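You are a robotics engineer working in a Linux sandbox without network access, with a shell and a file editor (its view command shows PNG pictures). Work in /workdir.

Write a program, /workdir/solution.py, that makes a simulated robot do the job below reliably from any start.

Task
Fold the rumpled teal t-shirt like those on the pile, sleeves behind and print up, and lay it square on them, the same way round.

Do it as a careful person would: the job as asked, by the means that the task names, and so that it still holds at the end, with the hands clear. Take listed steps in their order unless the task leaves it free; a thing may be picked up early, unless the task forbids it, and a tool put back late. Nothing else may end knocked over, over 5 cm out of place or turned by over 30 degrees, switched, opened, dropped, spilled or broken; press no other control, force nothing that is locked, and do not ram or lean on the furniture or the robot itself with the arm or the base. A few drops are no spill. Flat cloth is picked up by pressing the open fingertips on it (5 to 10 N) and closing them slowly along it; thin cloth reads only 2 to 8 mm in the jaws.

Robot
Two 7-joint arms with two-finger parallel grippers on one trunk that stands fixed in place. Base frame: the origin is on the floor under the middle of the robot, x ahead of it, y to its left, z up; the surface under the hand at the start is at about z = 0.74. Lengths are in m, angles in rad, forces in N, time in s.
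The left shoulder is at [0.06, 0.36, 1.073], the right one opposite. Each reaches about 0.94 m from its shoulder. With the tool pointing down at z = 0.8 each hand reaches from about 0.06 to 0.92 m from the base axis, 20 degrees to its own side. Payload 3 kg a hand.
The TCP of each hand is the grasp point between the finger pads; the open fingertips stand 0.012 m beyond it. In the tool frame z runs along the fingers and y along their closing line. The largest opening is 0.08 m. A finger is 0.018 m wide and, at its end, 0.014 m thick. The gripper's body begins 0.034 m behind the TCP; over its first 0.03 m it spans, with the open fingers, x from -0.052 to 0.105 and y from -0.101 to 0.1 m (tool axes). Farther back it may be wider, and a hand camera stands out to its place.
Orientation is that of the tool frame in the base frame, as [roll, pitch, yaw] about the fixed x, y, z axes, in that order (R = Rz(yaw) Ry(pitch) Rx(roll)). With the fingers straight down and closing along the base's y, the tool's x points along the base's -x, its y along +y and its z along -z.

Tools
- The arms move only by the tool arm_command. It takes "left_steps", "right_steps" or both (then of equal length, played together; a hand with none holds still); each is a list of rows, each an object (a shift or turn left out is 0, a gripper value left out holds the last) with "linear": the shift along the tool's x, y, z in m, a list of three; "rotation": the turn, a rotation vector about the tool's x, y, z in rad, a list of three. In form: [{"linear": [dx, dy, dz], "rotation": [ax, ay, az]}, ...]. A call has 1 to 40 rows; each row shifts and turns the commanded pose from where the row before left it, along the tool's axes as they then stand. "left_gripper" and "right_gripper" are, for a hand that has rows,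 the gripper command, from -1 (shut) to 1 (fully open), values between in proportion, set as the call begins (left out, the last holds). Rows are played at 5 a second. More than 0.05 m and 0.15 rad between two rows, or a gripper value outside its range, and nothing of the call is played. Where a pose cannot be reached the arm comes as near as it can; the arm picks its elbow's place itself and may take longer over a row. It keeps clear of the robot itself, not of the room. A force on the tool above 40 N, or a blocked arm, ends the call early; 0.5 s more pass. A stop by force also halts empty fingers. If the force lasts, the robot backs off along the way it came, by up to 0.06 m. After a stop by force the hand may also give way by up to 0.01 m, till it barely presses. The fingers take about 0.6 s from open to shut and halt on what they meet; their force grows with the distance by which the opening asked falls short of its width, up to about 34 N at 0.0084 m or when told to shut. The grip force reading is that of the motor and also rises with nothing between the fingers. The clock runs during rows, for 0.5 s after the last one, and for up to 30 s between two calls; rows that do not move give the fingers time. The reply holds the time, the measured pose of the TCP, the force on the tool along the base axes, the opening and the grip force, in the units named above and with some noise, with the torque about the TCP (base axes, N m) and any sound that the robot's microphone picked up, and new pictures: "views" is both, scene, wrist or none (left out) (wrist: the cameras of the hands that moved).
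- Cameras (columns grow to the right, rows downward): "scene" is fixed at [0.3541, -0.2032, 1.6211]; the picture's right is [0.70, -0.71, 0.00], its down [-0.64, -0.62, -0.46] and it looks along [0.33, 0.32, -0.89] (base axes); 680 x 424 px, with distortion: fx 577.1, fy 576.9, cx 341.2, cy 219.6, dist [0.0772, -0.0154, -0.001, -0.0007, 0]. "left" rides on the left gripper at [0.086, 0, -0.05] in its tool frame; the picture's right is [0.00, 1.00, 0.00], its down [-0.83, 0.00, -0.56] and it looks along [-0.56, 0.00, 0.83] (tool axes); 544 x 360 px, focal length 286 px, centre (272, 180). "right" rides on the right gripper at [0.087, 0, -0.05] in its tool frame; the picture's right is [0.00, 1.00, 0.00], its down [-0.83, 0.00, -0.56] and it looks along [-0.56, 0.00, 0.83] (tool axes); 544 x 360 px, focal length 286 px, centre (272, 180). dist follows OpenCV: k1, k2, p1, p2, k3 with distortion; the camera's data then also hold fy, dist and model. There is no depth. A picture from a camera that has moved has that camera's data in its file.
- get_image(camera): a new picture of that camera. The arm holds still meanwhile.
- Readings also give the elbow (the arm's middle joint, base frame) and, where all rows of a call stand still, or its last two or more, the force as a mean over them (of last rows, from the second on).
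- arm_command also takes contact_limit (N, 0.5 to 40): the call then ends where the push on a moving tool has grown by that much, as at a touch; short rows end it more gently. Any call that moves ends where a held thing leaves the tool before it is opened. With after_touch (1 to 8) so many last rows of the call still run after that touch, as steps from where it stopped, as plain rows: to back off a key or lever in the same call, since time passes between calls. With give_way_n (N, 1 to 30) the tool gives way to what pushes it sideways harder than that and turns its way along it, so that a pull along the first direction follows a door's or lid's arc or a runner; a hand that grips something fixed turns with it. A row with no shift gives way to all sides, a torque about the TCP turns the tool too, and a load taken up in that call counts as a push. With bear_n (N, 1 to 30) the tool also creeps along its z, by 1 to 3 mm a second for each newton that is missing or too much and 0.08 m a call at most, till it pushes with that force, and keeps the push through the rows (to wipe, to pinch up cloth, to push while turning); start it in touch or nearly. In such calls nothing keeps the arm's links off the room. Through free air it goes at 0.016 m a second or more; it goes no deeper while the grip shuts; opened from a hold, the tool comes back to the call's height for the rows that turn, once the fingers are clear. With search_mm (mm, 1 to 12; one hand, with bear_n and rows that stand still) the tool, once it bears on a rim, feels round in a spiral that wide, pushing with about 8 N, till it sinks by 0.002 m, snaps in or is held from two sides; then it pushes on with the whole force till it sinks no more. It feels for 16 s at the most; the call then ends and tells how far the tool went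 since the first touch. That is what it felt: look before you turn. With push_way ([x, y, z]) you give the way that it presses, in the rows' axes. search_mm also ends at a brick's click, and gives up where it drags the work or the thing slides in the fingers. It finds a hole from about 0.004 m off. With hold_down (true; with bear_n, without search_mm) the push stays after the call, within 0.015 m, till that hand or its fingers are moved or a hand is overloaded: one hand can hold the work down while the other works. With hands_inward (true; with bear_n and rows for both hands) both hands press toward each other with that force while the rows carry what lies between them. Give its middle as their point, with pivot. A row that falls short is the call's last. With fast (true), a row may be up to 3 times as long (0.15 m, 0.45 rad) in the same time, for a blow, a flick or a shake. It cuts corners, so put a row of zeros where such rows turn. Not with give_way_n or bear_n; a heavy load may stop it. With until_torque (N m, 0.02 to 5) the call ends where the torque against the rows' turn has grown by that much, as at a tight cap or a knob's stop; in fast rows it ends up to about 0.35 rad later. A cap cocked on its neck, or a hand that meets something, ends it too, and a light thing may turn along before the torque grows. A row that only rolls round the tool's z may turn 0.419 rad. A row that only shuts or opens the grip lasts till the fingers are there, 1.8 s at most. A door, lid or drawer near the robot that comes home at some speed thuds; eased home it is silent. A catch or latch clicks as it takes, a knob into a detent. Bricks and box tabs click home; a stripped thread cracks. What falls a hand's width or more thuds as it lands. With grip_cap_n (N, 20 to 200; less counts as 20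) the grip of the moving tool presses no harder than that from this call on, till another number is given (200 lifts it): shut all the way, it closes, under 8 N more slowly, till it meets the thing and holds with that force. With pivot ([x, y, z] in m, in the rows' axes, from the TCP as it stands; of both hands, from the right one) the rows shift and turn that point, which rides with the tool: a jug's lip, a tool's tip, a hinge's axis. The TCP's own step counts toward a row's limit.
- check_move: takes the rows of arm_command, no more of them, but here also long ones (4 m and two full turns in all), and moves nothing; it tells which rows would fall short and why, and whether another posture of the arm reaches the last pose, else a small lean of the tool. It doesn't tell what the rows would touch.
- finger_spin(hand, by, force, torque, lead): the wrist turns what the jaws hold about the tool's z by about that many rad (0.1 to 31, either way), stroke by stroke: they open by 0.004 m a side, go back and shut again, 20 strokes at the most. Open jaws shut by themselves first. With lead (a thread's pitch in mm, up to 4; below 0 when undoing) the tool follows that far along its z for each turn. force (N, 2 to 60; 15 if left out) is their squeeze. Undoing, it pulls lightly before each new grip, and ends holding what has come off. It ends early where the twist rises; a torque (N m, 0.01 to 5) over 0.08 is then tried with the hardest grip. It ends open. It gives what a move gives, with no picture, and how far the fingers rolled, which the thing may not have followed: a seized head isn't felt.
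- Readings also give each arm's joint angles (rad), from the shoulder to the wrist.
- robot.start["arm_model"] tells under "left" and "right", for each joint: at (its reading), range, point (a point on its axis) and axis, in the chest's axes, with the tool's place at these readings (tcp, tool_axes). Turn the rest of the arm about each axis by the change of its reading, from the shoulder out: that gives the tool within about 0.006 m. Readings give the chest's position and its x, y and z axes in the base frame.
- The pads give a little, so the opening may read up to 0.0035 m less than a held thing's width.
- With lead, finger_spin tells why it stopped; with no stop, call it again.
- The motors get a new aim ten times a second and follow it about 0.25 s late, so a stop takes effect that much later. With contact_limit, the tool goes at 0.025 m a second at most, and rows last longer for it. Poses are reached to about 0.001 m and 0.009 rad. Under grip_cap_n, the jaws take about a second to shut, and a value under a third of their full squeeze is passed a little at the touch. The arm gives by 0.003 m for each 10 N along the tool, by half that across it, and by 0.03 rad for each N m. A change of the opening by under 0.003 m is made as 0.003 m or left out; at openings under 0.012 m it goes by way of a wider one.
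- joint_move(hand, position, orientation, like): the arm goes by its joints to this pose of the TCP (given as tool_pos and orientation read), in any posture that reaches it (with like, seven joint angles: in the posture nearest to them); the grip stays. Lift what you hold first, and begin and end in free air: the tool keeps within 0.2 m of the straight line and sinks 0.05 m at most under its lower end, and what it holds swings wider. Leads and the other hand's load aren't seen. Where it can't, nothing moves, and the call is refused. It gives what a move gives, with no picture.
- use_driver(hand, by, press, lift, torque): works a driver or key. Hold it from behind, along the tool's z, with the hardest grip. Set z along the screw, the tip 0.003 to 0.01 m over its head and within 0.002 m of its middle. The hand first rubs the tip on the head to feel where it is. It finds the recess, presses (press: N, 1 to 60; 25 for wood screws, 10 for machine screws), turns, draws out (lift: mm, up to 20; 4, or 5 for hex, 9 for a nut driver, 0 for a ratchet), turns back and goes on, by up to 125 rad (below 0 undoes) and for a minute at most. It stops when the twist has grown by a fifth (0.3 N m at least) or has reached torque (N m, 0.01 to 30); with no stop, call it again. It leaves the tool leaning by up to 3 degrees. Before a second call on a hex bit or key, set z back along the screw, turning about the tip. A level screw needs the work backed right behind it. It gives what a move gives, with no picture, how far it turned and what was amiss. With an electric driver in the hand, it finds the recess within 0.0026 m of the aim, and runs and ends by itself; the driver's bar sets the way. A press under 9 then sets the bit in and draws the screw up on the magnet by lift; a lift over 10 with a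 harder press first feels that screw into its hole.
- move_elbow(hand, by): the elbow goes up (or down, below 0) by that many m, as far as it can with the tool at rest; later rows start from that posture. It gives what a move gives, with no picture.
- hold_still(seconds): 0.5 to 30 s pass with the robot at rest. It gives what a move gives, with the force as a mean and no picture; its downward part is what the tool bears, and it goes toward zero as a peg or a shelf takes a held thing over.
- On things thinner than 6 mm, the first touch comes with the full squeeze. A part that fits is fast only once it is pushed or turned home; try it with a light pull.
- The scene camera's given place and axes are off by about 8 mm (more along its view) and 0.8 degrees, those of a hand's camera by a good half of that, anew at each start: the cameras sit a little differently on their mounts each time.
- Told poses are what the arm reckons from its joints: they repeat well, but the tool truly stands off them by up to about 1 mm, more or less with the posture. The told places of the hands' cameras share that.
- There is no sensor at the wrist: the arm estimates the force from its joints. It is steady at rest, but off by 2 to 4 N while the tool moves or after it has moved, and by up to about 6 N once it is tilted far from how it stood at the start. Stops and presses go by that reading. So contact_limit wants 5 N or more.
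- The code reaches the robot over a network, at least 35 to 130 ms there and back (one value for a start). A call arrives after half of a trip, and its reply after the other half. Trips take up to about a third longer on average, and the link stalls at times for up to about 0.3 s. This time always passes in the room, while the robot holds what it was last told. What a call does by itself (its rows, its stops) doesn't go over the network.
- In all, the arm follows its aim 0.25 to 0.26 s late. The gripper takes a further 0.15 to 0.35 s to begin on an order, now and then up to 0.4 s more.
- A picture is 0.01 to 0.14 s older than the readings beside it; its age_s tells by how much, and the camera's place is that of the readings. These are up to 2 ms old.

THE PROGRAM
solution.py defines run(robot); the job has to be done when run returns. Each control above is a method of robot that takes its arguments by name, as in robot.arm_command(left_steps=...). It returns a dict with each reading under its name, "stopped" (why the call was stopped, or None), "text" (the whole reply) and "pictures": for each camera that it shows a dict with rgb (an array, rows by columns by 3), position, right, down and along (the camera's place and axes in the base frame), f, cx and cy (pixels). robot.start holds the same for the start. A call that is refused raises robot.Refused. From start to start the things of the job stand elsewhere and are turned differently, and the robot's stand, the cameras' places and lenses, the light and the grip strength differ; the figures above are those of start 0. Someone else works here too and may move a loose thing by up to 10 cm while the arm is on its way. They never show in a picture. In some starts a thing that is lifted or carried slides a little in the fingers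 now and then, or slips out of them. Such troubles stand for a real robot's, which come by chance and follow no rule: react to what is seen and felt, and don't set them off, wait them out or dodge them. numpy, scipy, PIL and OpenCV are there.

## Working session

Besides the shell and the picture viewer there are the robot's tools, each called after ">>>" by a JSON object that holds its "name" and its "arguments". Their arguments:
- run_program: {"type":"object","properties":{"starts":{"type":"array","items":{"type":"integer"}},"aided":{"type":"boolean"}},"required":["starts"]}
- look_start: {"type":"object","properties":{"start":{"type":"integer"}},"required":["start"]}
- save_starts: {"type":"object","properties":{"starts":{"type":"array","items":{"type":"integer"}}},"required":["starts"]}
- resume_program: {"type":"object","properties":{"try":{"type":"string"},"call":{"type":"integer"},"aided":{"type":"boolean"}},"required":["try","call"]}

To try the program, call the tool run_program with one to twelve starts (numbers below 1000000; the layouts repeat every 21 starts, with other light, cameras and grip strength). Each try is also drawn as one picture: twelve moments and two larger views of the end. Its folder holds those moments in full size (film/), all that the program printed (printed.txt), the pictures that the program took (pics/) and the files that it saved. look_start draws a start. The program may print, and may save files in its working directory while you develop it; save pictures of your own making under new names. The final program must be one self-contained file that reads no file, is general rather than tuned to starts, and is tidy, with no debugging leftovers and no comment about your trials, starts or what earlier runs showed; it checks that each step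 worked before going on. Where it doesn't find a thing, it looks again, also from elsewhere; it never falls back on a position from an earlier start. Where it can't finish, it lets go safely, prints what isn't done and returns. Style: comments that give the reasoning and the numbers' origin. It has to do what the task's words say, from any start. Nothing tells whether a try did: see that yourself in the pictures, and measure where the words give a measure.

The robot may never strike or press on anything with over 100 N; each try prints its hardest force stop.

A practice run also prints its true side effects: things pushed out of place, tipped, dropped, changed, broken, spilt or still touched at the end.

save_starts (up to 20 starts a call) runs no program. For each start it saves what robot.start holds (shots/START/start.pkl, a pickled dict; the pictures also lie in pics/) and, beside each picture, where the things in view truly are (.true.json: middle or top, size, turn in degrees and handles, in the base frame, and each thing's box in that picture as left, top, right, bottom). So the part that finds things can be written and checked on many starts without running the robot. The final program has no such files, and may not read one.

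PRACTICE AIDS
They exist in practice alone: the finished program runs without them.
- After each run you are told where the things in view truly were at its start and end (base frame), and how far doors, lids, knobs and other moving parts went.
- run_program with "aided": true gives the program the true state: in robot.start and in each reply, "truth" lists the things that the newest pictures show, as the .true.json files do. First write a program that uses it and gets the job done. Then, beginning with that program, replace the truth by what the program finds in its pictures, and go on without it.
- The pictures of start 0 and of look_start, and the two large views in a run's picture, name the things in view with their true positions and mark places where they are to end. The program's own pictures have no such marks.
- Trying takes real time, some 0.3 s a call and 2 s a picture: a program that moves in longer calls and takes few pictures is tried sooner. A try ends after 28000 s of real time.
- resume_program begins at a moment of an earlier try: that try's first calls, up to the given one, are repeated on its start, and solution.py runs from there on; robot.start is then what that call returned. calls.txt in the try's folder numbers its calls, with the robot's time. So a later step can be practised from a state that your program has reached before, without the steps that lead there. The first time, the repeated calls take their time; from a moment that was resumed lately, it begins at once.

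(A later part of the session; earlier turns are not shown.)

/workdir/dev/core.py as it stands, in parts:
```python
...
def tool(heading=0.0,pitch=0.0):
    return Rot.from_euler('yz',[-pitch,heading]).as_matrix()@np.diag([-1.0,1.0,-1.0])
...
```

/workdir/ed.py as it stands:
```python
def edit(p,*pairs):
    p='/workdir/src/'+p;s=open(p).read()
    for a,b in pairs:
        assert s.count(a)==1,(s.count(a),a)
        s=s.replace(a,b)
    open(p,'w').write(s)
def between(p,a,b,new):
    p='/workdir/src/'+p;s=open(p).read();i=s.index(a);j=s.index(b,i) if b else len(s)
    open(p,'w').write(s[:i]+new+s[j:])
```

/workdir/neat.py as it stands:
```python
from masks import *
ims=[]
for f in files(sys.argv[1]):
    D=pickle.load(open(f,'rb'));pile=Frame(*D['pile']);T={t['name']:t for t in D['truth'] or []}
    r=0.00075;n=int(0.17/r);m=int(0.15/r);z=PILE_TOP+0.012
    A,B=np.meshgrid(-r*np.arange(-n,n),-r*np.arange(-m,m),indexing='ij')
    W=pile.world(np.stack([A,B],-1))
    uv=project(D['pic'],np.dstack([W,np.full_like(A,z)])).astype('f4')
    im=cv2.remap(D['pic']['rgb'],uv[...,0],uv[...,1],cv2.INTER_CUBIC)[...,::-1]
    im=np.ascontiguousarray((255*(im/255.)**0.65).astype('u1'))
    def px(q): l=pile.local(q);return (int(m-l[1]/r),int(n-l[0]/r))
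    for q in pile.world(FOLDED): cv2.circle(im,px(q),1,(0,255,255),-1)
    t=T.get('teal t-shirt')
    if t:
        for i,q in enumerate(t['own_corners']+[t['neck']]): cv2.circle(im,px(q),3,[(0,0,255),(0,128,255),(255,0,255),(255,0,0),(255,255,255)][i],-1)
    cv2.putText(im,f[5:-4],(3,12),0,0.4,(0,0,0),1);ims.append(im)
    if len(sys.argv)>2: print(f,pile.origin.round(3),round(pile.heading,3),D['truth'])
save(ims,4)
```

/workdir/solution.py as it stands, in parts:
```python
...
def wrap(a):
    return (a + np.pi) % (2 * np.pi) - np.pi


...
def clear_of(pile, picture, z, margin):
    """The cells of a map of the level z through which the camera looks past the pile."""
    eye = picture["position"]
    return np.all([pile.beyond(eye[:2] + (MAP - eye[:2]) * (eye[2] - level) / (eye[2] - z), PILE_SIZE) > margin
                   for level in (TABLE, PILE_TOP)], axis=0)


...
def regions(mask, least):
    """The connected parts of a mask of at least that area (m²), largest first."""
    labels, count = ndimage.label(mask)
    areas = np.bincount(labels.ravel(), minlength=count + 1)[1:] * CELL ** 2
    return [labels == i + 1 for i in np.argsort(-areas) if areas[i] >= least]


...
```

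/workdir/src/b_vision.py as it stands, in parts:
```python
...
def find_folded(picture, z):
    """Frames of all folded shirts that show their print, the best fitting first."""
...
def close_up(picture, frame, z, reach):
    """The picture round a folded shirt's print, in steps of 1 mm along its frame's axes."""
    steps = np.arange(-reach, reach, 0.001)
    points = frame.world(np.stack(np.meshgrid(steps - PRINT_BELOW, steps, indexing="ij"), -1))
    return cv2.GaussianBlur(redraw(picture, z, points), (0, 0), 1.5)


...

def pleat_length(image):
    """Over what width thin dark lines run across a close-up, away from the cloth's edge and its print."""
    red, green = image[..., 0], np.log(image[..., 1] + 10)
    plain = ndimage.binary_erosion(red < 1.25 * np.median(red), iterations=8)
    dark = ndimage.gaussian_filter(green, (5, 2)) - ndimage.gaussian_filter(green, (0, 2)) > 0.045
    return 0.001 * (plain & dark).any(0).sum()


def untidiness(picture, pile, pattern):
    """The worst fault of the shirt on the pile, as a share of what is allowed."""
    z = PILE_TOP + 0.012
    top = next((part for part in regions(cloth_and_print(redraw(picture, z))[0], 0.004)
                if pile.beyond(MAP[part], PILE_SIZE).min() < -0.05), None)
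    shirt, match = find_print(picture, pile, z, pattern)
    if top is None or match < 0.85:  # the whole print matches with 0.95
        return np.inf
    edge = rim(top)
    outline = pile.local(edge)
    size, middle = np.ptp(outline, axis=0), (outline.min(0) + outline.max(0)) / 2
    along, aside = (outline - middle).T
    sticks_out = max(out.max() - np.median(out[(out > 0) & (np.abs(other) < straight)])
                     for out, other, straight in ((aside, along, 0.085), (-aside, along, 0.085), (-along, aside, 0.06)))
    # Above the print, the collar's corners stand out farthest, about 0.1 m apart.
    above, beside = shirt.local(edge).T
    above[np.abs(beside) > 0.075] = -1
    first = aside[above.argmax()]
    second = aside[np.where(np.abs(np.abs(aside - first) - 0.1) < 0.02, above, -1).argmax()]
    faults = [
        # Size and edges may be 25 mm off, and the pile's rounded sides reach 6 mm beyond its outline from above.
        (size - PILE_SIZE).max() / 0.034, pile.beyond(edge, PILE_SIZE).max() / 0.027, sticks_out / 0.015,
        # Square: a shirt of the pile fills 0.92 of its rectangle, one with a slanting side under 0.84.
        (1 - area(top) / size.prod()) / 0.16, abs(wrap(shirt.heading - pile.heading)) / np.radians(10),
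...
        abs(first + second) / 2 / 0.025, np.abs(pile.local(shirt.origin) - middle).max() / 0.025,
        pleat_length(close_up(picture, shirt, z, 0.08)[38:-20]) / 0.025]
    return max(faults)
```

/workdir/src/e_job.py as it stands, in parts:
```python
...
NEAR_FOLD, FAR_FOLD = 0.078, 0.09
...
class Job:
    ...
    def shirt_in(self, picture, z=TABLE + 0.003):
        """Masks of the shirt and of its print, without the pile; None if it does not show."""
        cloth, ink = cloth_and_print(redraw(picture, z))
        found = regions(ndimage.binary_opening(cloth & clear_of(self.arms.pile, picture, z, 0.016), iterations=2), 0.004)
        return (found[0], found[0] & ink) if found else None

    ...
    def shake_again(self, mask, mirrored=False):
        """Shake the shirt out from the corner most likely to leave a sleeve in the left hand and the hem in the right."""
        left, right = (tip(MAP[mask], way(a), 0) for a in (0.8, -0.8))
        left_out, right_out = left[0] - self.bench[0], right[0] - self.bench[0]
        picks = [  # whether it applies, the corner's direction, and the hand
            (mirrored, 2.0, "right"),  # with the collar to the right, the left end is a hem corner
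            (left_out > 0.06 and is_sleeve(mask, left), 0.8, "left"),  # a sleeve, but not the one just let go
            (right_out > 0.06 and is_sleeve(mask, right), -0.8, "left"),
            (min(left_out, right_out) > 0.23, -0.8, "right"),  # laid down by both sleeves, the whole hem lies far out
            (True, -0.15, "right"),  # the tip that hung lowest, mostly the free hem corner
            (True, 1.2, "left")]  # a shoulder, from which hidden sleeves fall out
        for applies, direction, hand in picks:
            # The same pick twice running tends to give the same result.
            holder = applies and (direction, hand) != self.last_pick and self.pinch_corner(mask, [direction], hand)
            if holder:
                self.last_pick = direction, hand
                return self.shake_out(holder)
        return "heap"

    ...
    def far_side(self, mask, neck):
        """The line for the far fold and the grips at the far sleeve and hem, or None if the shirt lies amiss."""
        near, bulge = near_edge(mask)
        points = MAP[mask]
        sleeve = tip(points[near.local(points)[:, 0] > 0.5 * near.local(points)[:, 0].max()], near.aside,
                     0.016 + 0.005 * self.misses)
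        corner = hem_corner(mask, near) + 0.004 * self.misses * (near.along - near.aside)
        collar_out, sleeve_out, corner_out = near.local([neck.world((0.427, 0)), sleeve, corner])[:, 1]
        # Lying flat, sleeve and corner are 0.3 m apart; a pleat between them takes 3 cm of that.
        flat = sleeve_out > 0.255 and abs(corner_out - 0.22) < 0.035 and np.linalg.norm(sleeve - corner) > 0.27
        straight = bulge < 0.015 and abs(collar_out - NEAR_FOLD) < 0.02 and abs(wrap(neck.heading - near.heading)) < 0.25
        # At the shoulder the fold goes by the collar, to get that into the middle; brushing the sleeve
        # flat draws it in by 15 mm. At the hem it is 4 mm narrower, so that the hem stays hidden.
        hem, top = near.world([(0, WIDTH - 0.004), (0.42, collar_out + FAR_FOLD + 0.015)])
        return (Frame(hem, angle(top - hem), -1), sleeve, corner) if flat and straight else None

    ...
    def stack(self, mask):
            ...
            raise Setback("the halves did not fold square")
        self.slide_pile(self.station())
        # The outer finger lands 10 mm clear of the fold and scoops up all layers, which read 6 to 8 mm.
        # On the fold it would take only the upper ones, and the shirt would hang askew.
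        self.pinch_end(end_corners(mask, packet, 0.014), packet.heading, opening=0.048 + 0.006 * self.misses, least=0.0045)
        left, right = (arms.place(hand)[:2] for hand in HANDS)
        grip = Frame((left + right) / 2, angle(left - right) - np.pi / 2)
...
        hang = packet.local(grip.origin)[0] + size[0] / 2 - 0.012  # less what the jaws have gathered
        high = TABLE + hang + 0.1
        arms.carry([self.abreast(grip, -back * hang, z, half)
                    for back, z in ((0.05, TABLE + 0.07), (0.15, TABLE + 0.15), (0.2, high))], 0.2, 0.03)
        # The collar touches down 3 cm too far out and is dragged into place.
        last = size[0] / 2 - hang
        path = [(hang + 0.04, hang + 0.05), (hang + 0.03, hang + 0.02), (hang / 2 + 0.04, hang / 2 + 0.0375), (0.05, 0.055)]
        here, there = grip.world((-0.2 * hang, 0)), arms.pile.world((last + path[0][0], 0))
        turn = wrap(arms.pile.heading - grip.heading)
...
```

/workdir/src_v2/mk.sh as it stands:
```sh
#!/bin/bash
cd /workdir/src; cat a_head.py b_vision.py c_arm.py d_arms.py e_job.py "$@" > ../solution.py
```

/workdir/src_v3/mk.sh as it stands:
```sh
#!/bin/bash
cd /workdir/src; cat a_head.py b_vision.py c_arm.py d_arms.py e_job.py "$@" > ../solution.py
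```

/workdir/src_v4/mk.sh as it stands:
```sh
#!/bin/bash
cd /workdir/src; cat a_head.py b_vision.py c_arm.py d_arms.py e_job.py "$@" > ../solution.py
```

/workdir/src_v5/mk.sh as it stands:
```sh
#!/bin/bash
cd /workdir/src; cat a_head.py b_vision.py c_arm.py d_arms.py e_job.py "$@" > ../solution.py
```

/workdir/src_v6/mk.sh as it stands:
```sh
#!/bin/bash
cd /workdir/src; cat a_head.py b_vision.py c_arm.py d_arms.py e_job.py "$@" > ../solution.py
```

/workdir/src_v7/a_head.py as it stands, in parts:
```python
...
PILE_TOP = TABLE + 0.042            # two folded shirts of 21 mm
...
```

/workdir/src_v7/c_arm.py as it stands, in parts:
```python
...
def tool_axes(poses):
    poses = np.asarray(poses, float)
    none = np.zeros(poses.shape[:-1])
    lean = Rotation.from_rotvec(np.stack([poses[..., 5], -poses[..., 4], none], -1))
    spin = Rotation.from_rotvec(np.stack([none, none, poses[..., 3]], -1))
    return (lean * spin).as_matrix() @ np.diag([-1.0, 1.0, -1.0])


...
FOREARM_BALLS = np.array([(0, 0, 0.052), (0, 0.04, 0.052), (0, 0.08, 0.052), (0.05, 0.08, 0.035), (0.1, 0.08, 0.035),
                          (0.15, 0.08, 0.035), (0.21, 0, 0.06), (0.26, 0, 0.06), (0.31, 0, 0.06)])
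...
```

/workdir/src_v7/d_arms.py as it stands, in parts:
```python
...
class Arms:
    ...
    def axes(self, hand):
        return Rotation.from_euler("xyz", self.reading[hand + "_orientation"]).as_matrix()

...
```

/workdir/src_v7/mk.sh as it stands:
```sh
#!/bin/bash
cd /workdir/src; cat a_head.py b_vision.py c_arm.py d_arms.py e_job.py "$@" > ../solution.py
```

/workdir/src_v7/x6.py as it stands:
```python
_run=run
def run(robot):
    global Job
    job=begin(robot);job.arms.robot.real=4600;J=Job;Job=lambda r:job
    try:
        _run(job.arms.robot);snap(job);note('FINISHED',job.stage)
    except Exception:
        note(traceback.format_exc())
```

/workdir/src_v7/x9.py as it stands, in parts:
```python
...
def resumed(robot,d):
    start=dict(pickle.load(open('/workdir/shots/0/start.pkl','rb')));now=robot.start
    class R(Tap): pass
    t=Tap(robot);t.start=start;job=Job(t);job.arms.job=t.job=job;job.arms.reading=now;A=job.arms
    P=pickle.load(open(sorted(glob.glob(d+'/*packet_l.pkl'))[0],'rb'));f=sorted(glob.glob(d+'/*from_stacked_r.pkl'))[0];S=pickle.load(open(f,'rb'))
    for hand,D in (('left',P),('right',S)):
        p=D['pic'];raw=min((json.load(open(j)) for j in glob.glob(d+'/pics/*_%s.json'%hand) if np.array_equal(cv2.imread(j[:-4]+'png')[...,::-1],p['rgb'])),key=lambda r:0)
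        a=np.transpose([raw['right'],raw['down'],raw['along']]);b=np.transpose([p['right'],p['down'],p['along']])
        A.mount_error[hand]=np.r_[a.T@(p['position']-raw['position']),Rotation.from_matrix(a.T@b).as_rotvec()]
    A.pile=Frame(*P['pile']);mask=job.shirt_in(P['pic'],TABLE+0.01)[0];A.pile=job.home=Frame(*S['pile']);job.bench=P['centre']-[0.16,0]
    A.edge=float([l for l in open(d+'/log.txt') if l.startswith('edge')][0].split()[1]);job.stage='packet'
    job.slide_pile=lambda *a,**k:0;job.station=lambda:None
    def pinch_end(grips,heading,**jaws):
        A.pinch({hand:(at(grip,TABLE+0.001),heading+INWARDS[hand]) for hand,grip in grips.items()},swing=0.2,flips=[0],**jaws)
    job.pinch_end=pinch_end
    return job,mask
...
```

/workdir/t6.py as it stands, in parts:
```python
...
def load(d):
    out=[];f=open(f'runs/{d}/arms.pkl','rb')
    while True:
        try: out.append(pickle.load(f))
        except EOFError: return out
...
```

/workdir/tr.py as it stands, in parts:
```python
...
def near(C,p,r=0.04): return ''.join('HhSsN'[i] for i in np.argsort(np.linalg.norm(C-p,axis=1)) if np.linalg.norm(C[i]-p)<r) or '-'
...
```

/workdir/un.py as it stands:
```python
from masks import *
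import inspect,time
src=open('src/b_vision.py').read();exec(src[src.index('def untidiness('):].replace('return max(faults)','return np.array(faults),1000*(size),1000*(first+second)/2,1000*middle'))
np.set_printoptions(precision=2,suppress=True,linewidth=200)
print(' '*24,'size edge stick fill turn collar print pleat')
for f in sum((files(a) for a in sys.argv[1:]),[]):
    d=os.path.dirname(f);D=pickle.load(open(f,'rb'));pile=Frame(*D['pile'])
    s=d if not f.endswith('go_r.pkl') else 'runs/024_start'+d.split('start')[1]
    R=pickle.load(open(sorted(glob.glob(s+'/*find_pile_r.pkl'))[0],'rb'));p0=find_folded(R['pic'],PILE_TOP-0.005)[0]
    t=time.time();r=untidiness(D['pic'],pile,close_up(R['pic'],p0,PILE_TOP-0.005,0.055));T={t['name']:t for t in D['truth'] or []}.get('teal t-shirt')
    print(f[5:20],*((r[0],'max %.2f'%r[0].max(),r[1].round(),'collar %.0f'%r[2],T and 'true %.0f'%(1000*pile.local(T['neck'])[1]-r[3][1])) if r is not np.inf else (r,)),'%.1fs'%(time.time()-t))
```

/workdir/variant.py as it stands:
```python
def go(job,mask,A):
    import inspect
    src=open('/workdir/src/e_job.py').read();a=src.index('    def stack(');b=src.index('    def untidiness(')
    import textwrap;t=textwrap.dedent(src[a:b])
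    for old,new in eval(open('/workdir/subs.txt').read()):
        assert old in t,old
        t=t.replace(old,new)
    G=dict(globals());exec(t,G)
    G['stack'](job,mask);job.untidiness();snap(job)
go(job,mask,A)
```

View /workdir/m.png

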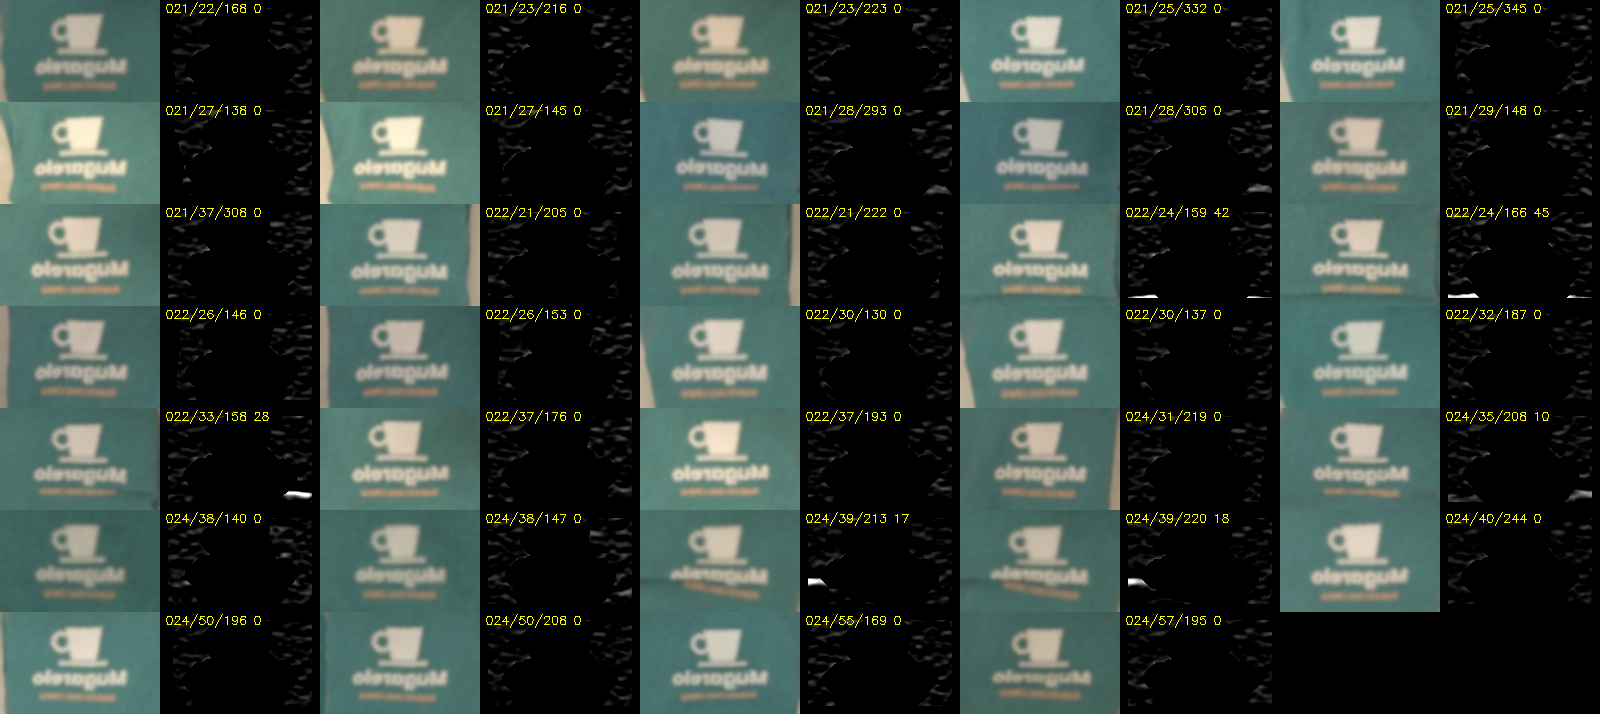

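```bash
cd /workdir; cat > /tmp/e.py <<'E'
import sys;sys.path.insert(0,'/workdir')
from ed import *
between('b_vision.py','def pleat_length(','def untidiness(','''def has_pleat(picture, shirt, z):
    """Whether a thin dark line runs across the shirt for 15 mm or more, between its fold and its collar."""
    red, green, _ = cv2.split(close_up(picture, shirt, z, 0.08)[36:-20])
    plain = ndimage.binary_erosion(red < 1.25 * np.median(red), iterations=8)  # neither print nor table
    # A pleat is 8 % darker than the cloth on either side of it; grain and shading stay under 3 %.
    dark = ndimage.gaussian_filter(green, (5, 2)) + 10 > 1.046 * (ndimage.gaussian_filter(green, (0, 2)) + 10)
    return (plain & dark).any(0).sum() >= 15


''')
edit('b_vision.py',('''        # Collar and print in the middle, and no pleat across the shirt.
''','''        # Collar and print lie in the middle, and the top is smooth.
'''),('pleat_length(close_up(picture, shirt, z, 0.08)[38:-20]) / 0.025]','1.25 * has_pleat(picture, shirt, z)]'))
edit('x9.py',("    job.slide_pile=","    R_=pickle.load(open(sorted(glob.glob(d+'/*find_pile_r.pkl'))[0],'rb'));job.pattern=close_up(R_['pic'],find_folded(R_['pic'],PILE_TOP-0.005)[0],PILE_TOP-0.005,0.055)\n    job.slide_pile="))
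E
python /tmp/e.py; OMP_NUM_THREADS=1 python un.py '02[12]_*/*lies_neatly_r' '024_*/*from_stacked_r' '0*/*go_r' | grep '1.25\]'; echo '[]' > subs.txt; cd src; ./mk.sh z_dev.py x9.py; cd ..;  OMP_NUM_THREADS=1 python t24.py 2>&1 | tail -3
```

```text
022_start24/159 [0.33 0.36 0.84 0.75 0.23 0.4  0.29 1.25] max 1.25 [218. 187.] collar 10 true 11 0.3s
022_start24/166 [0.36 0.41 0.81 0.8  0.   0.31 0.24 1.25] max 1.25 [219. 188.] collar 8 true 9 0.3s
022_start33/158 [0.36 0.53 0.63 0.68 0.34 1.11 0.61 1.25] max 1.25 [218. 188.] collar 28 true 28 0.3s
024_start39/213 [0.46 0.45 0.59 0.82 0.69 0.16 0.17 1.25] max 1.25 [212. 192.] collar 4 true 9 0.3s
024_start39/220 [0.35 0.42 0.5  0.71 0.57 0.18 0.21 1.25] max 1.25 [213. 188.] collar 4 true 12 0.3s
012_go_r.pkl
arms.pkl
log.txt
```

>>> {"name": "resume_program", "arguments": {"try": "024_start39", "call": 202, "aided": true}}

```text
start 39: the program ran to its end; ended at 550 s after 13 calls; force stops 0; side effects: none; picture: runs/031_start39/film.png
truly, at the start (base frame, m): teal t-shirt middle [0.679, -0.076, 0.768], its own corners (two of the hem, then the upper outer ends) [[0.62, -0.047, 0.742], [0.633, -0.138, 0.742], [0.658, -0.17, 0.741], [0.65, 0.013, 0.741]], the middle of its top edge [0.774, -0.114, 0.742], 20% lying open; folded teal t-shirt middle [0.598, -0.38, 0.771], turned -84.0 degrees; folded teal t-shirt middle [0.61, -0.371, 0.75], turned -86.0 degrees
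truly, at the end (base frame, m): teal t-shirt middle [0.564, -0.34, 0.798], its own corners (two of the hem, then the upper outer ends) [[0.655, -0.301, 0.791], [0.662, -0.381, 0.783], [0.573, -0.302, 0.81], [0.59, -0.402, 0.794]], the middle of its top edge [0.668, -0.314, 0.784], 25% lying open; folded teal t-shirt middle [0.592, -0.341, 0.771], turned -82.0 degrees; folded teal t-shirt middle [0.604, -0.337, 0.75], turned -84.0 degrees
```

```bash
cd /workdir; cut -c1-150 runs/031_start39/log.txt | head -14; OMP_NUM_THREADS=1 python un.py '03*/*go_r'; python neat.py '03*/*go_r'
```

```text
rect [0.208 0.18 ] 0.8706
1 t=518.0 pinch_end/pinch L [0.596 0.171 0.76 ] w48.0 g0 fz12 R [0.446 0.176 0.757] w47.5 g0 fz5  r16
2 t=519.6 pinch/set_jaws L [0.597 0.172 0.76 ] w14.5 g5 fz14 R [0.446 0.176 0.757] w13.2 g2 fz7  r21
3 t=525.4 pinch/set_jaws L [0.597 0.171 0.76 ] w8.4 g32 fz12 R [0.446 0.176 0.758] w6.6 g15 fz6  r77
   pose [-3.137 -0.19   0.003] [0.001 0.409 0.004]
4 t=528.3 stack/carry L [0.602 0.209 1.02 ] w8.1 g32 fz-1 R [0.449 0.213 1.02 ] w6.2 g15 fz2  r32
5 t=534.4 stack/carry L [ 0.719 -0.247  1.02 ] w7.7 g30 fz0 R [ 0.741 -0.397  1.016] w4.8 g36 fz3  r63
6 t=538.4 stack/carry L [ 0.553 -0.271  0.837] w7.7 g29 fz-0 R [ 0.574 -0.422  0.838] w4.8 g36 fz4  r42
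7 t=540.2 go/stack L [ 0.502 -0.278  0.814] w7.7 g30 fz2 R [ 0.526 -0.432  0.815] w4.8 g36 fz1  r22
8 t=541.8 brush_off/set_jaws L [ 0.502 -0.278  0.813] w55.0 g0 fz0 R [ 0.526 -0.433  0.815] w55.4 g0 fz2  r16
9 t=543.7 stack/brush_off L [ 0.453 -0.284  0.883] w55.0 g0 fz0 R [ 0.476 -0.44   0.884] w55.4 g0 fz1  r12
10 t=545.1 stack/part_hands L [ 0.454 -0.165  0.933] w55.0 g0 fz0 R [ 0.477 -0.56   0.934] w55.4 g0 fz3  r1
11 t=549.3 untidiness/view_pile L [0.419 0.56  1.06 ] w80.1 g0 fz-0 R [ 0.585 -0.343  1.073] w80.1 g0 fz4  r4
neat 0.5137
                         size edge stick fill turn collar print pleat
030_start35/013 [0.33 0.4  0.42 0.73 0.34 0.2  0.24 0.  ] max 0.73 [224. 186.] collar 5 true 7 0.2s
031_start39/012 [0.14 0.51 0.28 0.51 0.34 0.11 0.24 0.  ] max 0.51 [218. 177.] collar -3 true 12 0.2s
```

View /workdir/m.png

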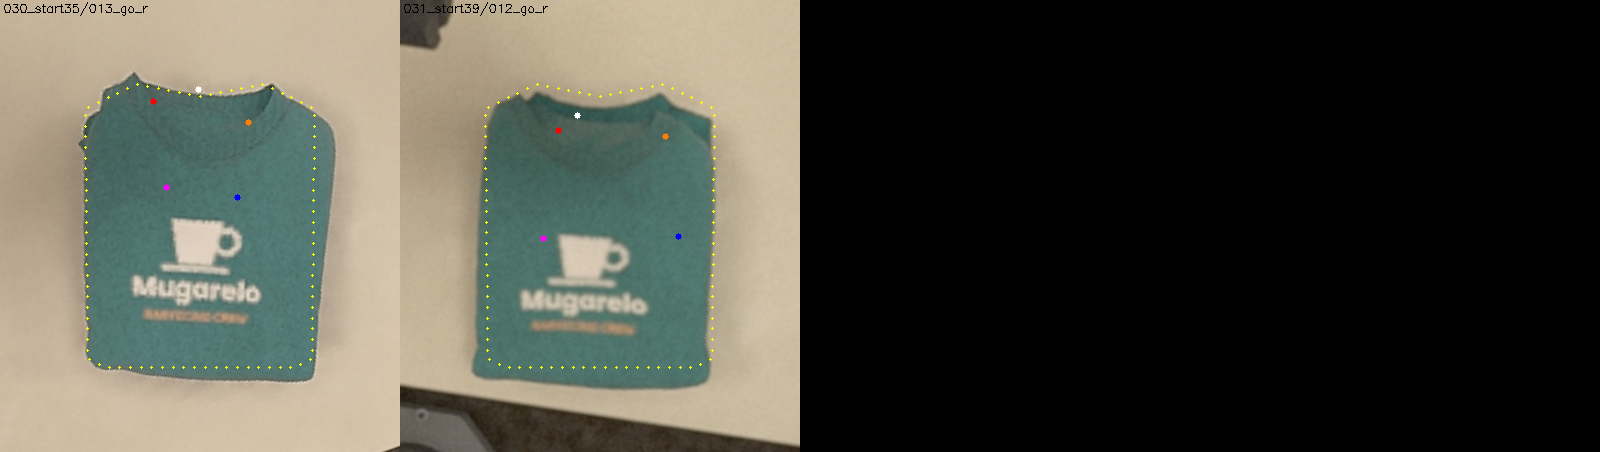

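```bash
cd /workdir; python - <<'E'
from ed import *
edit('e_job.py',("size[0] / 2 - 0.012  # less what","size[0] / 2 - 0.018  # less what"))
E
cd src; ./mk.sh z_dev.py x6.py; cd ..; cat t11.py t21.py | cut -c1-220; (time OMP_NUM_THREADS=1 timeout 500 python t11.py 2 > o1.txt 2>&1) 2>&1 | grep real & (time OMP_NUM_THREADS=1 timeout 500 python t21.py > o2.txt 2>&1) 2>&1 | grep real; wait; tail -30 o1.txt | cut -c1-200; tail -30 o2.txt | cut -c1-200
```

```text
import sys,os
os.makedirs('/tmp/fk',exist_ok=True);os.chdir('/tmp/fk');os.system('rm -f *');sys.path.insert(0,'/workdir')
exec(open('/workdir/solution.py').read())
from kfake import KFake
src=open('/workdir/fake.py').read();exec(src[src.index('class Fake'):src.index('run(Fake')])
class F(KFake):
    def __init__(s,st): KFake.__init__(s,st);s.base=Fake(st,[]).base
    get_image=Fake.get_image
    def arm_command(s,**k):
        L=KFake.arm_command(s,**k);L['time_s']+=8
        for h in HANDS: L[h+'_finger_force']=30
        return L
run(F(int(sys.argv[1])));os.system('grep -v "t=\|pose\|^span" log.txt | cut -c1-150 | tr "\n" "|" | cut -c1-2500')
from t8 import *
job=make(2);r=job.arms.robot
job.find_pile=lambda top=0:job.view_pile()
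for stage,f in (('heap','3/056'),('shaken','3/056'),('shaken','0/056'),('turned','6/074'),('turned','16/102'),('tucked','16/102')):
    print(stage,f,fmt(do(job,stage,f)))
real	0m8.375s
real	0m22.600s
/workdir/t11.py:13: SyntaxWarning: invalid escape sequence '\|'
  run(F(int(sys.argv[1])));os.system('grep -v "t=\|pose\|^span" log.txt | cut -c1-150 | tr "\n" "|" | cut -c1-2500')
/tmp/fk|pile True [ 0.663 -0.363] -0.1382|edge 0.426 [0.461 0.14 ] [ 0.663 -0.363] -0.1382|STAGE shaken|fit 1 0.0178 [0.959 0.149] -2.7357|again|STAGE shaken|fit 1 0.0178 [0.959 0.149] -2.7357|again|S
Not done: the shirt could not be folded and laid on the pile.
heap 3/056 gap 0.186 pinch_lowest/pinch:drum2-hand4         lim 0.33 shake_out/release:l4       err 0.000 
shaken 3/056 gap 0.178 pinch_lowest/pinch:drum2-hand4         lim 0.33 shake_out/release:l4       err 0.000 
shaken 0/056 gap 0.199 pinch_lowest/pinch:drum2-drum2         lim 0.33 shake_out/release:l4       err 0.000 
turned 6/074 gap 0.170 lay/carry:drum2-drum2                  lim 0.33 turn_over/release:l4       err 0.000 
turned 16/102 gap 0.188 lay/carry:drum2-drum2                  lim 0.34 turn_over/release:l4       err 0.000 
tucked 16/102 gap 0.172 lay/carry:drum2-drum2                  lim 0.33 turn_over/release:l4       err 0.000 
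```

```bash
cd /workdir/src; ./mk.sh; cd ..; python - <<'E'
import ast,re
s=open('solution.py').read();t=ast.parse(s);print(len(s.split('\n')),'lines; longest',max(map(len,s.split('\n'))))
names=[n.name for n in ast.walk(t) if isinstance(n,(ast.FunctionDef,ast.ClassDef))]+[x.id for n in t.body if isinstance(n,ast.Assign) for tg in n.targets for x in ast.walk(tg) if isinstance(x,ast.Name)]
print('unused',[n for n in names if len(re.findall(r'\b%s\b'%n,s))<2])
import builtins
G={};exec(s,G)
import symtable
def walk(tb):
    for sy in tb.get_symbols():
        if sy.is_global() and sy.is_referenced() and sy.get_name() not in G and not hasattr(builtins,sy.get_name()): print('undefined',sy.get_name(),tb.get_name())
        if tb.get_type()=='function' and sy.is_assigned() and not sy.is_referenced() and sy.get_name()!='_' and not any(sy.get_name() in [x.get_name() for x in c.get_symbols()] for c in tb.get_children()): print('unused local',sy.get_name(),tb.get_name())
    for c in tb.get_children(): walk(c)
walk(symtable.symtable(s,'s','exec'))
print([l for l in s.split('\n') if re.search(r'open\(|truth|pickle|trial|\brun[s ]\b|imwrite',l)])
E
awk 'length>122' solution.py | cut -c1-140; sed -n '/^def untidiness/,/return max(faults)/p' solution.py; sed -n '/def stack/,/return "stacked"/p' solution.py; cp -r src src_v8; cp solution.py solution_A.py
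```

```text
1285 lines; longest 132
unused []
undefined x top
undefined y top
undefined s top
undefined r top
undefined a top
undefined hand top
unused local eye clear_of
unused local marks trace
unused local mark find_folded
unused local first move
unused local above pinch
unused local up brush_off
unused local x survey
unused local outwards calibrate
unused local turn calibrate
unused local right calibrate
unused local down calibrate
unused local bulk pinch_corner
unused local rise lay
unused local out fold
unused local a fold
unused local outwards fold_far_side
unused local poses pinch_end
unused local here stack
unused local there stack
unused local turn stack
unused local flip push_pile
unused local lean push_pile
['# Pictures are redrawn as maps of the table: rows run towards the robot, columns to its right.', '    """Whether a thin dark line runs across the shirt for 15 mm or more, between its fold and its collar."""', '        # The measures are good to about a tenth, and a doubtful result is worth more as time runs on.']
            error = np.c_[poses[:, :3] - points[:, 7], Rotation.from_matrix(tool_axes(poses) @ tool.swapaxes(1, 2)).as_rotvec()]
            joints += (effect @ np.linalg.solve(effect.swapaxes(1, 2) @ effect + 3e-4 * np.eye(6), error[..., None]))[..., 0]
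        forearm = points[:, 4:5] + self.side * (FOREARM_BALLS[:, :1] * axes[:, 4:5] - FOREARM_BALLS[:, 1:2] * axes[:, 5:6])
            total = 25 * np.maximum(0.05 - gaps, 0) + 100 * np.maximum(0.02 - gaps, 0) + np.add.outer(costs["left"], costs["right"])
        self.pinch_end(end_corners(mask, packet, 0.014), packet.heading, opening=0.048 + 0.006 * self.misses, least=0.0045)
        path = [(hang + 0.04, hang + 0.05), (hang + 0.03, hang + 0.02), (hang / 2 + 0.04, hang / 2 + 0.0375), (0.05, 0.055)]
            poses = np.array([[*p, TABLE + 0.018, usual(hand, angle(normal) + flip), *(loaded * lean * normal)] for p in path])
def untidiness(picture, pile, pattern):
    """The worst fault of the shirt on the pile, as a share of what is allowed."""
    z = PILE_TOP + 0.012
    top = next((part for part in regions(cloth_and_print(redraw(picture, z))[0], 0.004)
                if pile.beyond(MAP[part], PILE_SIZE).min() < -0.05), None)
    shirt, match = find_print(picture, pile, z, pattern)
    if top is None or match < 0.85:  # the whole print matches with 0.95
        return np.inf
    edge = rim(top)
    outline = pile.local(edge)
    size, middle = np.ptp(outline, axis=0), (outline.min(0) + outline.max(0)) / 2
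    along, aside = (outline - middle).T
    sticks_out = max(out.max() - np.median(out[(out > 0) & (np.abs(other) < straight)])
                     for out, other, straight in ((aside, along, 0.085), (-aside, along, 0.085), (-along, aside, 0.06)))
    # Above the print, the collar's corners stand out farthest, about 0.1 m apart.
    above, beside = shirt.local(edge).T
    above[np.abs(beside) > 0.075] = -1
    first = aside[above.argmax()]
    second = aside[np.where(np.abs(np.abs(aside - first) - 0.1) < 0.02, above, -1).argmax()]
    faults = [
        # Size and edges may be 25 mm off, and the pile's rounded sides reach 6 mm beyond its outline from above.
        (size - PILE_SIZE).max() / 0.034, pile.beyond(edge, PILE_SIZE).max() / 0.027, sticks_out / 0.015,
        # Square: a shirt of the pile fills 0.92 of its rectangle, one with a slanting side under 0.84.
        (1 - area(top) / size.prod()) / 0.16, abs(wrap(shirt.heading - pile.heading)) / np.radians(10),
        # Collar and print lie in the middle, and the top is smooth.
        abs(first + second) / 2 / 0.025, np.abs(pile.local(shirt.origin) - middle).max() / 0.025,
        1.25 * has_pleat(picture, shirt, z)]
    return max(faults)
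    def stack(self, mask):
        """Lift the folded shirt by the corners of its fold, and lay it on the pile turned over."""
        arms = self.arms
        packet, size, fill = rectangle(mask)
        if np.any(np.abs(size - (0.215, WIDTH + 0.005)) > 0.03) or fill < 0.8:
            raise Setback("the halves did not fold square")
        self.slide_pile(self.station())
        # The outer finger lands 10 mm clear of the fold and scoops up all layers, which read 6 to 8 mm.
        # On the fold it would take only the upper ones, and the shirt would hang askew.
        self.pinch_end(end_corners(mask, packet, 0.014), packet.heading, opening=0.048 + 0.006 * self.misses, least=0.0045)
        left, right = (arms.place(hand)[:2] for hand in HANDS)
        grip = Frame((left + right) / 2, angle(left - right) - np.pi / 2)
        half = np.linalg.norm(left - right) / 2 + 0.001  # just taut, so that it hangs flat
        hang = packet.local(grip.origin)[0] + size[0] / 2 - 0.018  # less what the jaws have gathered
        high = TABLE + hang + 0.1
        arms.carry([self.abreast(grip, -back * hang, z, half)
                    for back, z in ((0.05, TABLE + 0.07), (0.15, TABLE + 0.15), (0.2, high))], 0.2, 0.03)
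        # The collar touches down 3 cm too far out and is dragged into place.
        last = size[0] / 2 - hang
        path = [(hang + 0.04, hang + 0.05), (hang + 0.03, hang + 0.02), (hang / 2 + 0.04, hang / 2 + 0.0375), (0.05, 0.055)]
        here, there = grip.world((-0.2 * hang, 0)), arms.pile.world((last + path[0][0], 0))
        turn = wrap(arms.pile.heading - grip.heading)
        arms.carry([self.abreast(Frame(here + t * (there - here), grip.heading + t * turn), 0, high, half)
                    for t in np.linspace(0, 1, 9)[1:]], 0.2, 0.03)
        arms.carry([self.abreast(arms.pile, last + ahead, PILE_TOP + up, half) for ahead, up in path], 0.2, 0.02)
        # At the end all four fingertips are level with the shirt's top; a lower one would drag it askew.
        arms.move(arms.plan([self.abreast(arms.pile, last, PILE_TOP + 0.0175, half)], 0, [0])[0], 0.02)
        arms.brush_off(-arms.pile.along)
        self.part_hands()
        return "stacked"
```

```bash
cd /workdir; awk 'length>120' solution.py | cut -c1-140 | wc -l; cat > /tmp/e.py <<'E'
import sys;sys.path.insert(0,'/workdir')
from ed import *
edit('c_arm.py',
('''            error = np.c_[poses[:, :3] - points[:, 7], Rotation.from_matrix(tool_axes(poses) @ tool.swapaxes(1, 2)).as_rotvec()]
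''','''            turn = Rotation.from_matrix(tool_axes(poses) @ tool.swapaxes(1, 2)).as_rotvec()
            error = np.c_[poses[:, :3] - points[:, 7], turn]
'''),
('''            joints += (effect @ np.linalg.solve(effect.swapaxes(1, 2) @ effect + 3e-4 * np.eye(6), error[..., None]))[..., 0]
''','''            damped = effect.swapaxes(1, 2) @ effect + 3e-4 * np.eye(6)
            joints += (effect @ np.linalg.solve(damped, error[..., None]))[..., 0]
'''),
('''        forearm = points[:, 4:5] + self.side * (FOREARM_BALLS[:, :1] * axes[:, 4:5] - FOREARM_BALLS[:, 1:2] * axes[:, 5:6])
''','''        offsets = FOREARM_BALLS[:, :1] * axes[:, 4:5] - FOREARM_BALLS[:, 1:2] * axes[:, 5:6]
        forearm = points[:, 4:5] + self.side * offsets
'''))
edit('d_arms.py',
('''            total = 25 * np.maximum(0.05 - gaps, 0) + 100 * np.maximum(0.02 - gaps, 0) + np.add.outer(costs["left"], costs["right"])
''','''            crowding = 25 * np.maximum(0.05 - gaps, 0) + 100 * np.maximum(0.02 - gaps, 0)
            total = crowding + np.add.outer(costs["left"], costs["right"])
'''))
edit('e_job.py',
('''packet.heading, opening=0.048 + 0.006 * self.misses, least=0.0045)''','''packet.heading,
                       opening=0.048 + 0.006 * self.misses, least=0.0045)'''),
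('''(hang + 0.03, hang + 0.02), (hang / 2''','''(hang + 0.03, hang + 0.02),
                (hang / 2'''),
('''*(loaded * lean * normal)] for p in path])''','''*(loaded * lean * normal)]
                              for p in path])'''),
('''"""Shake the shirt out from the corner most likely to leave a sleeve in the left hand and the hem in the right."""''','''"""Shake the shirt out from the corner likeliest to leave the left hand a sleeve and the right one the hem."""'''),
('''        straight = bulge < 0.015 and abs(collar_out - NEAR_FOLD) < 0.02 and abs(wrap(neck.heading - near.heading)) < 0.25
''','''        twist = abs(wrap(neck.heading - near.heading))
        straight = bulge < 0.015 and abs(collar_out - NEAR_FOLD) < 0.02 and twist < 0.25
'''),
('''        found = regions(ndimage.binary_opening(cloth & clear_of(self.arms.pile, picture, z, 0.016), iterations=2), 0.004)
''','''        cloth &= clear_of(self.arms.pile, picture, z, 0.016)
        found = regions(ndimage.binary_opening(cloth, iterations=2), 0.004)
'''))
E
python /tmp/e.py; cd src; ./mk.sh z_dev.py x6.py; cd ..; OMP_NUM_THREADS=1 timeout 500 python t11.py 2 2>&1 | tail -2 | cut -c1-200;  OMP_NUM_THREADS=1 timeout 500 python t21.py | tail -3; OMP_NUM_THREADS=1 timeout 500 python t18.py 20 7 | cut -c1-250; cd src; ./mk.sh; cd ..; awk 'length>120' solution.py; cp solution.py solution_A.py; rm -r src_v8; cp -r src src_v8; tail -12 solution.py
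```

```text
12
/tmp/fk|pile True [ 0.663 -0.363] -0.1382|edge 0.426 [0.461 0.14 ] [ 0.663 -0.363] -0.1382|STAGE shaken|fit 1 0.0178 [0.959 0.149] -2.7357|again|STAGE shaken|fit 1 0.0178 [0.959 0.149] -2.7357|again|S
Not done: the shirt could not be folded and laid on the pile.
turned 6/074 gap 0.170 lay/carry:drum2-drum2                  lim 0.33 turn_over/release:l4       err 0.000 
turned 16/102 gap 0.188 lay/carry:drum2-drum2                  lim 0.34 turn_over/release:l4       err 0.000 
tucked 16/102 gap 0.172 lay/carry:drum2-drum2                  lim 0.33 turn_over/release:l4       err 0.000 
20 packet gap 0.034 pinch_end/pinch:drum2-l7_2             lim 0.52 stack/pinch_end:l4         err 0.000  [ 0.7  -0.16]
    back 2  [-0.005 -0.012]
7 packet gap 0.035 pinch_end/pinch:drum2-l7_2             lim 0.45 stack/carry:l6             err 0.000  [ 0.63 -0.16]
    back 2  [0. 0.]
        fits.append(settle(distance, NECK, Frame(shifts[misfit(turned, shifts).argmin(), 0], turned.heading, mirror))[0])
        arms.move([{hand: arms.shifted(hand, at(-back * normal, rise))} for back, rise in ((0.015, 0.005), (0.04, 0.12))])
    def withdraw(self):
        self.arms.move([{hand: parked(hand) for hand in HANDS}], jaws=0.08)


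def run(robot):
    job = Job(robot)
    for part in (job.survey_and_fold, job.restore_pile, job.withdraw):
        try:
            part()
        except (Setback, robot.Refused) as reason:
            print(f"Not done: {reason}.")
            job.let_go()
```

```bash
cd /workdir; ls; awk 'length>120{print FILENAME": "FNR": "length}' solution.py; wc -l solution.py; diff solution.py solution_A.py && echo same
```

```text
ap.py
chk.py
cr.py
crop.py
dev
e1.py
e10.py
e11.py
e2.py
e7.py
e8.py
e9.py
ed.py
ev.py
ev2.py
ev3.py
ev4.py
ev5.py
ev6.py
fake.py
kfake.py
kin.py
laid.pkl
last.sh
lg.sh
low.py
low2.py
m.png
m1.png
m_o.png
m_scene.png
masks.py
miss.py
mont.py
neat.py
o1.txt
o2.txt
pics
pics.py
pk.py
plt.py
pm.py
pq.py
pv.py
roll.py
rows.pkl
runs
seq.py
sh.py
shots
show.py
solution.py
solution_A.py
sp.py
src
src_v1
src_v2
src_v3
src_v4
src_v5
src_v6
src_v7
src_v8
start0
subs.txt
t1.py
t10.py
t11.py
t12.py
t13.py
t14.py
t15.py
t16.py
t17.py
t18.py
t19.py
t2.py
t20.py
t21.py
t22.py
t23.py
t24.py
t25.py
t26.py
t3.py
t4.py
t5.py
t6.py
t7.py
t8.py
t9.py
tools.py
tr.pkl
tr.py
un.py
variant.py
wid.py
solution.py: 223: 121
solution.py: 1145: 122
1293 solution.py
same
```

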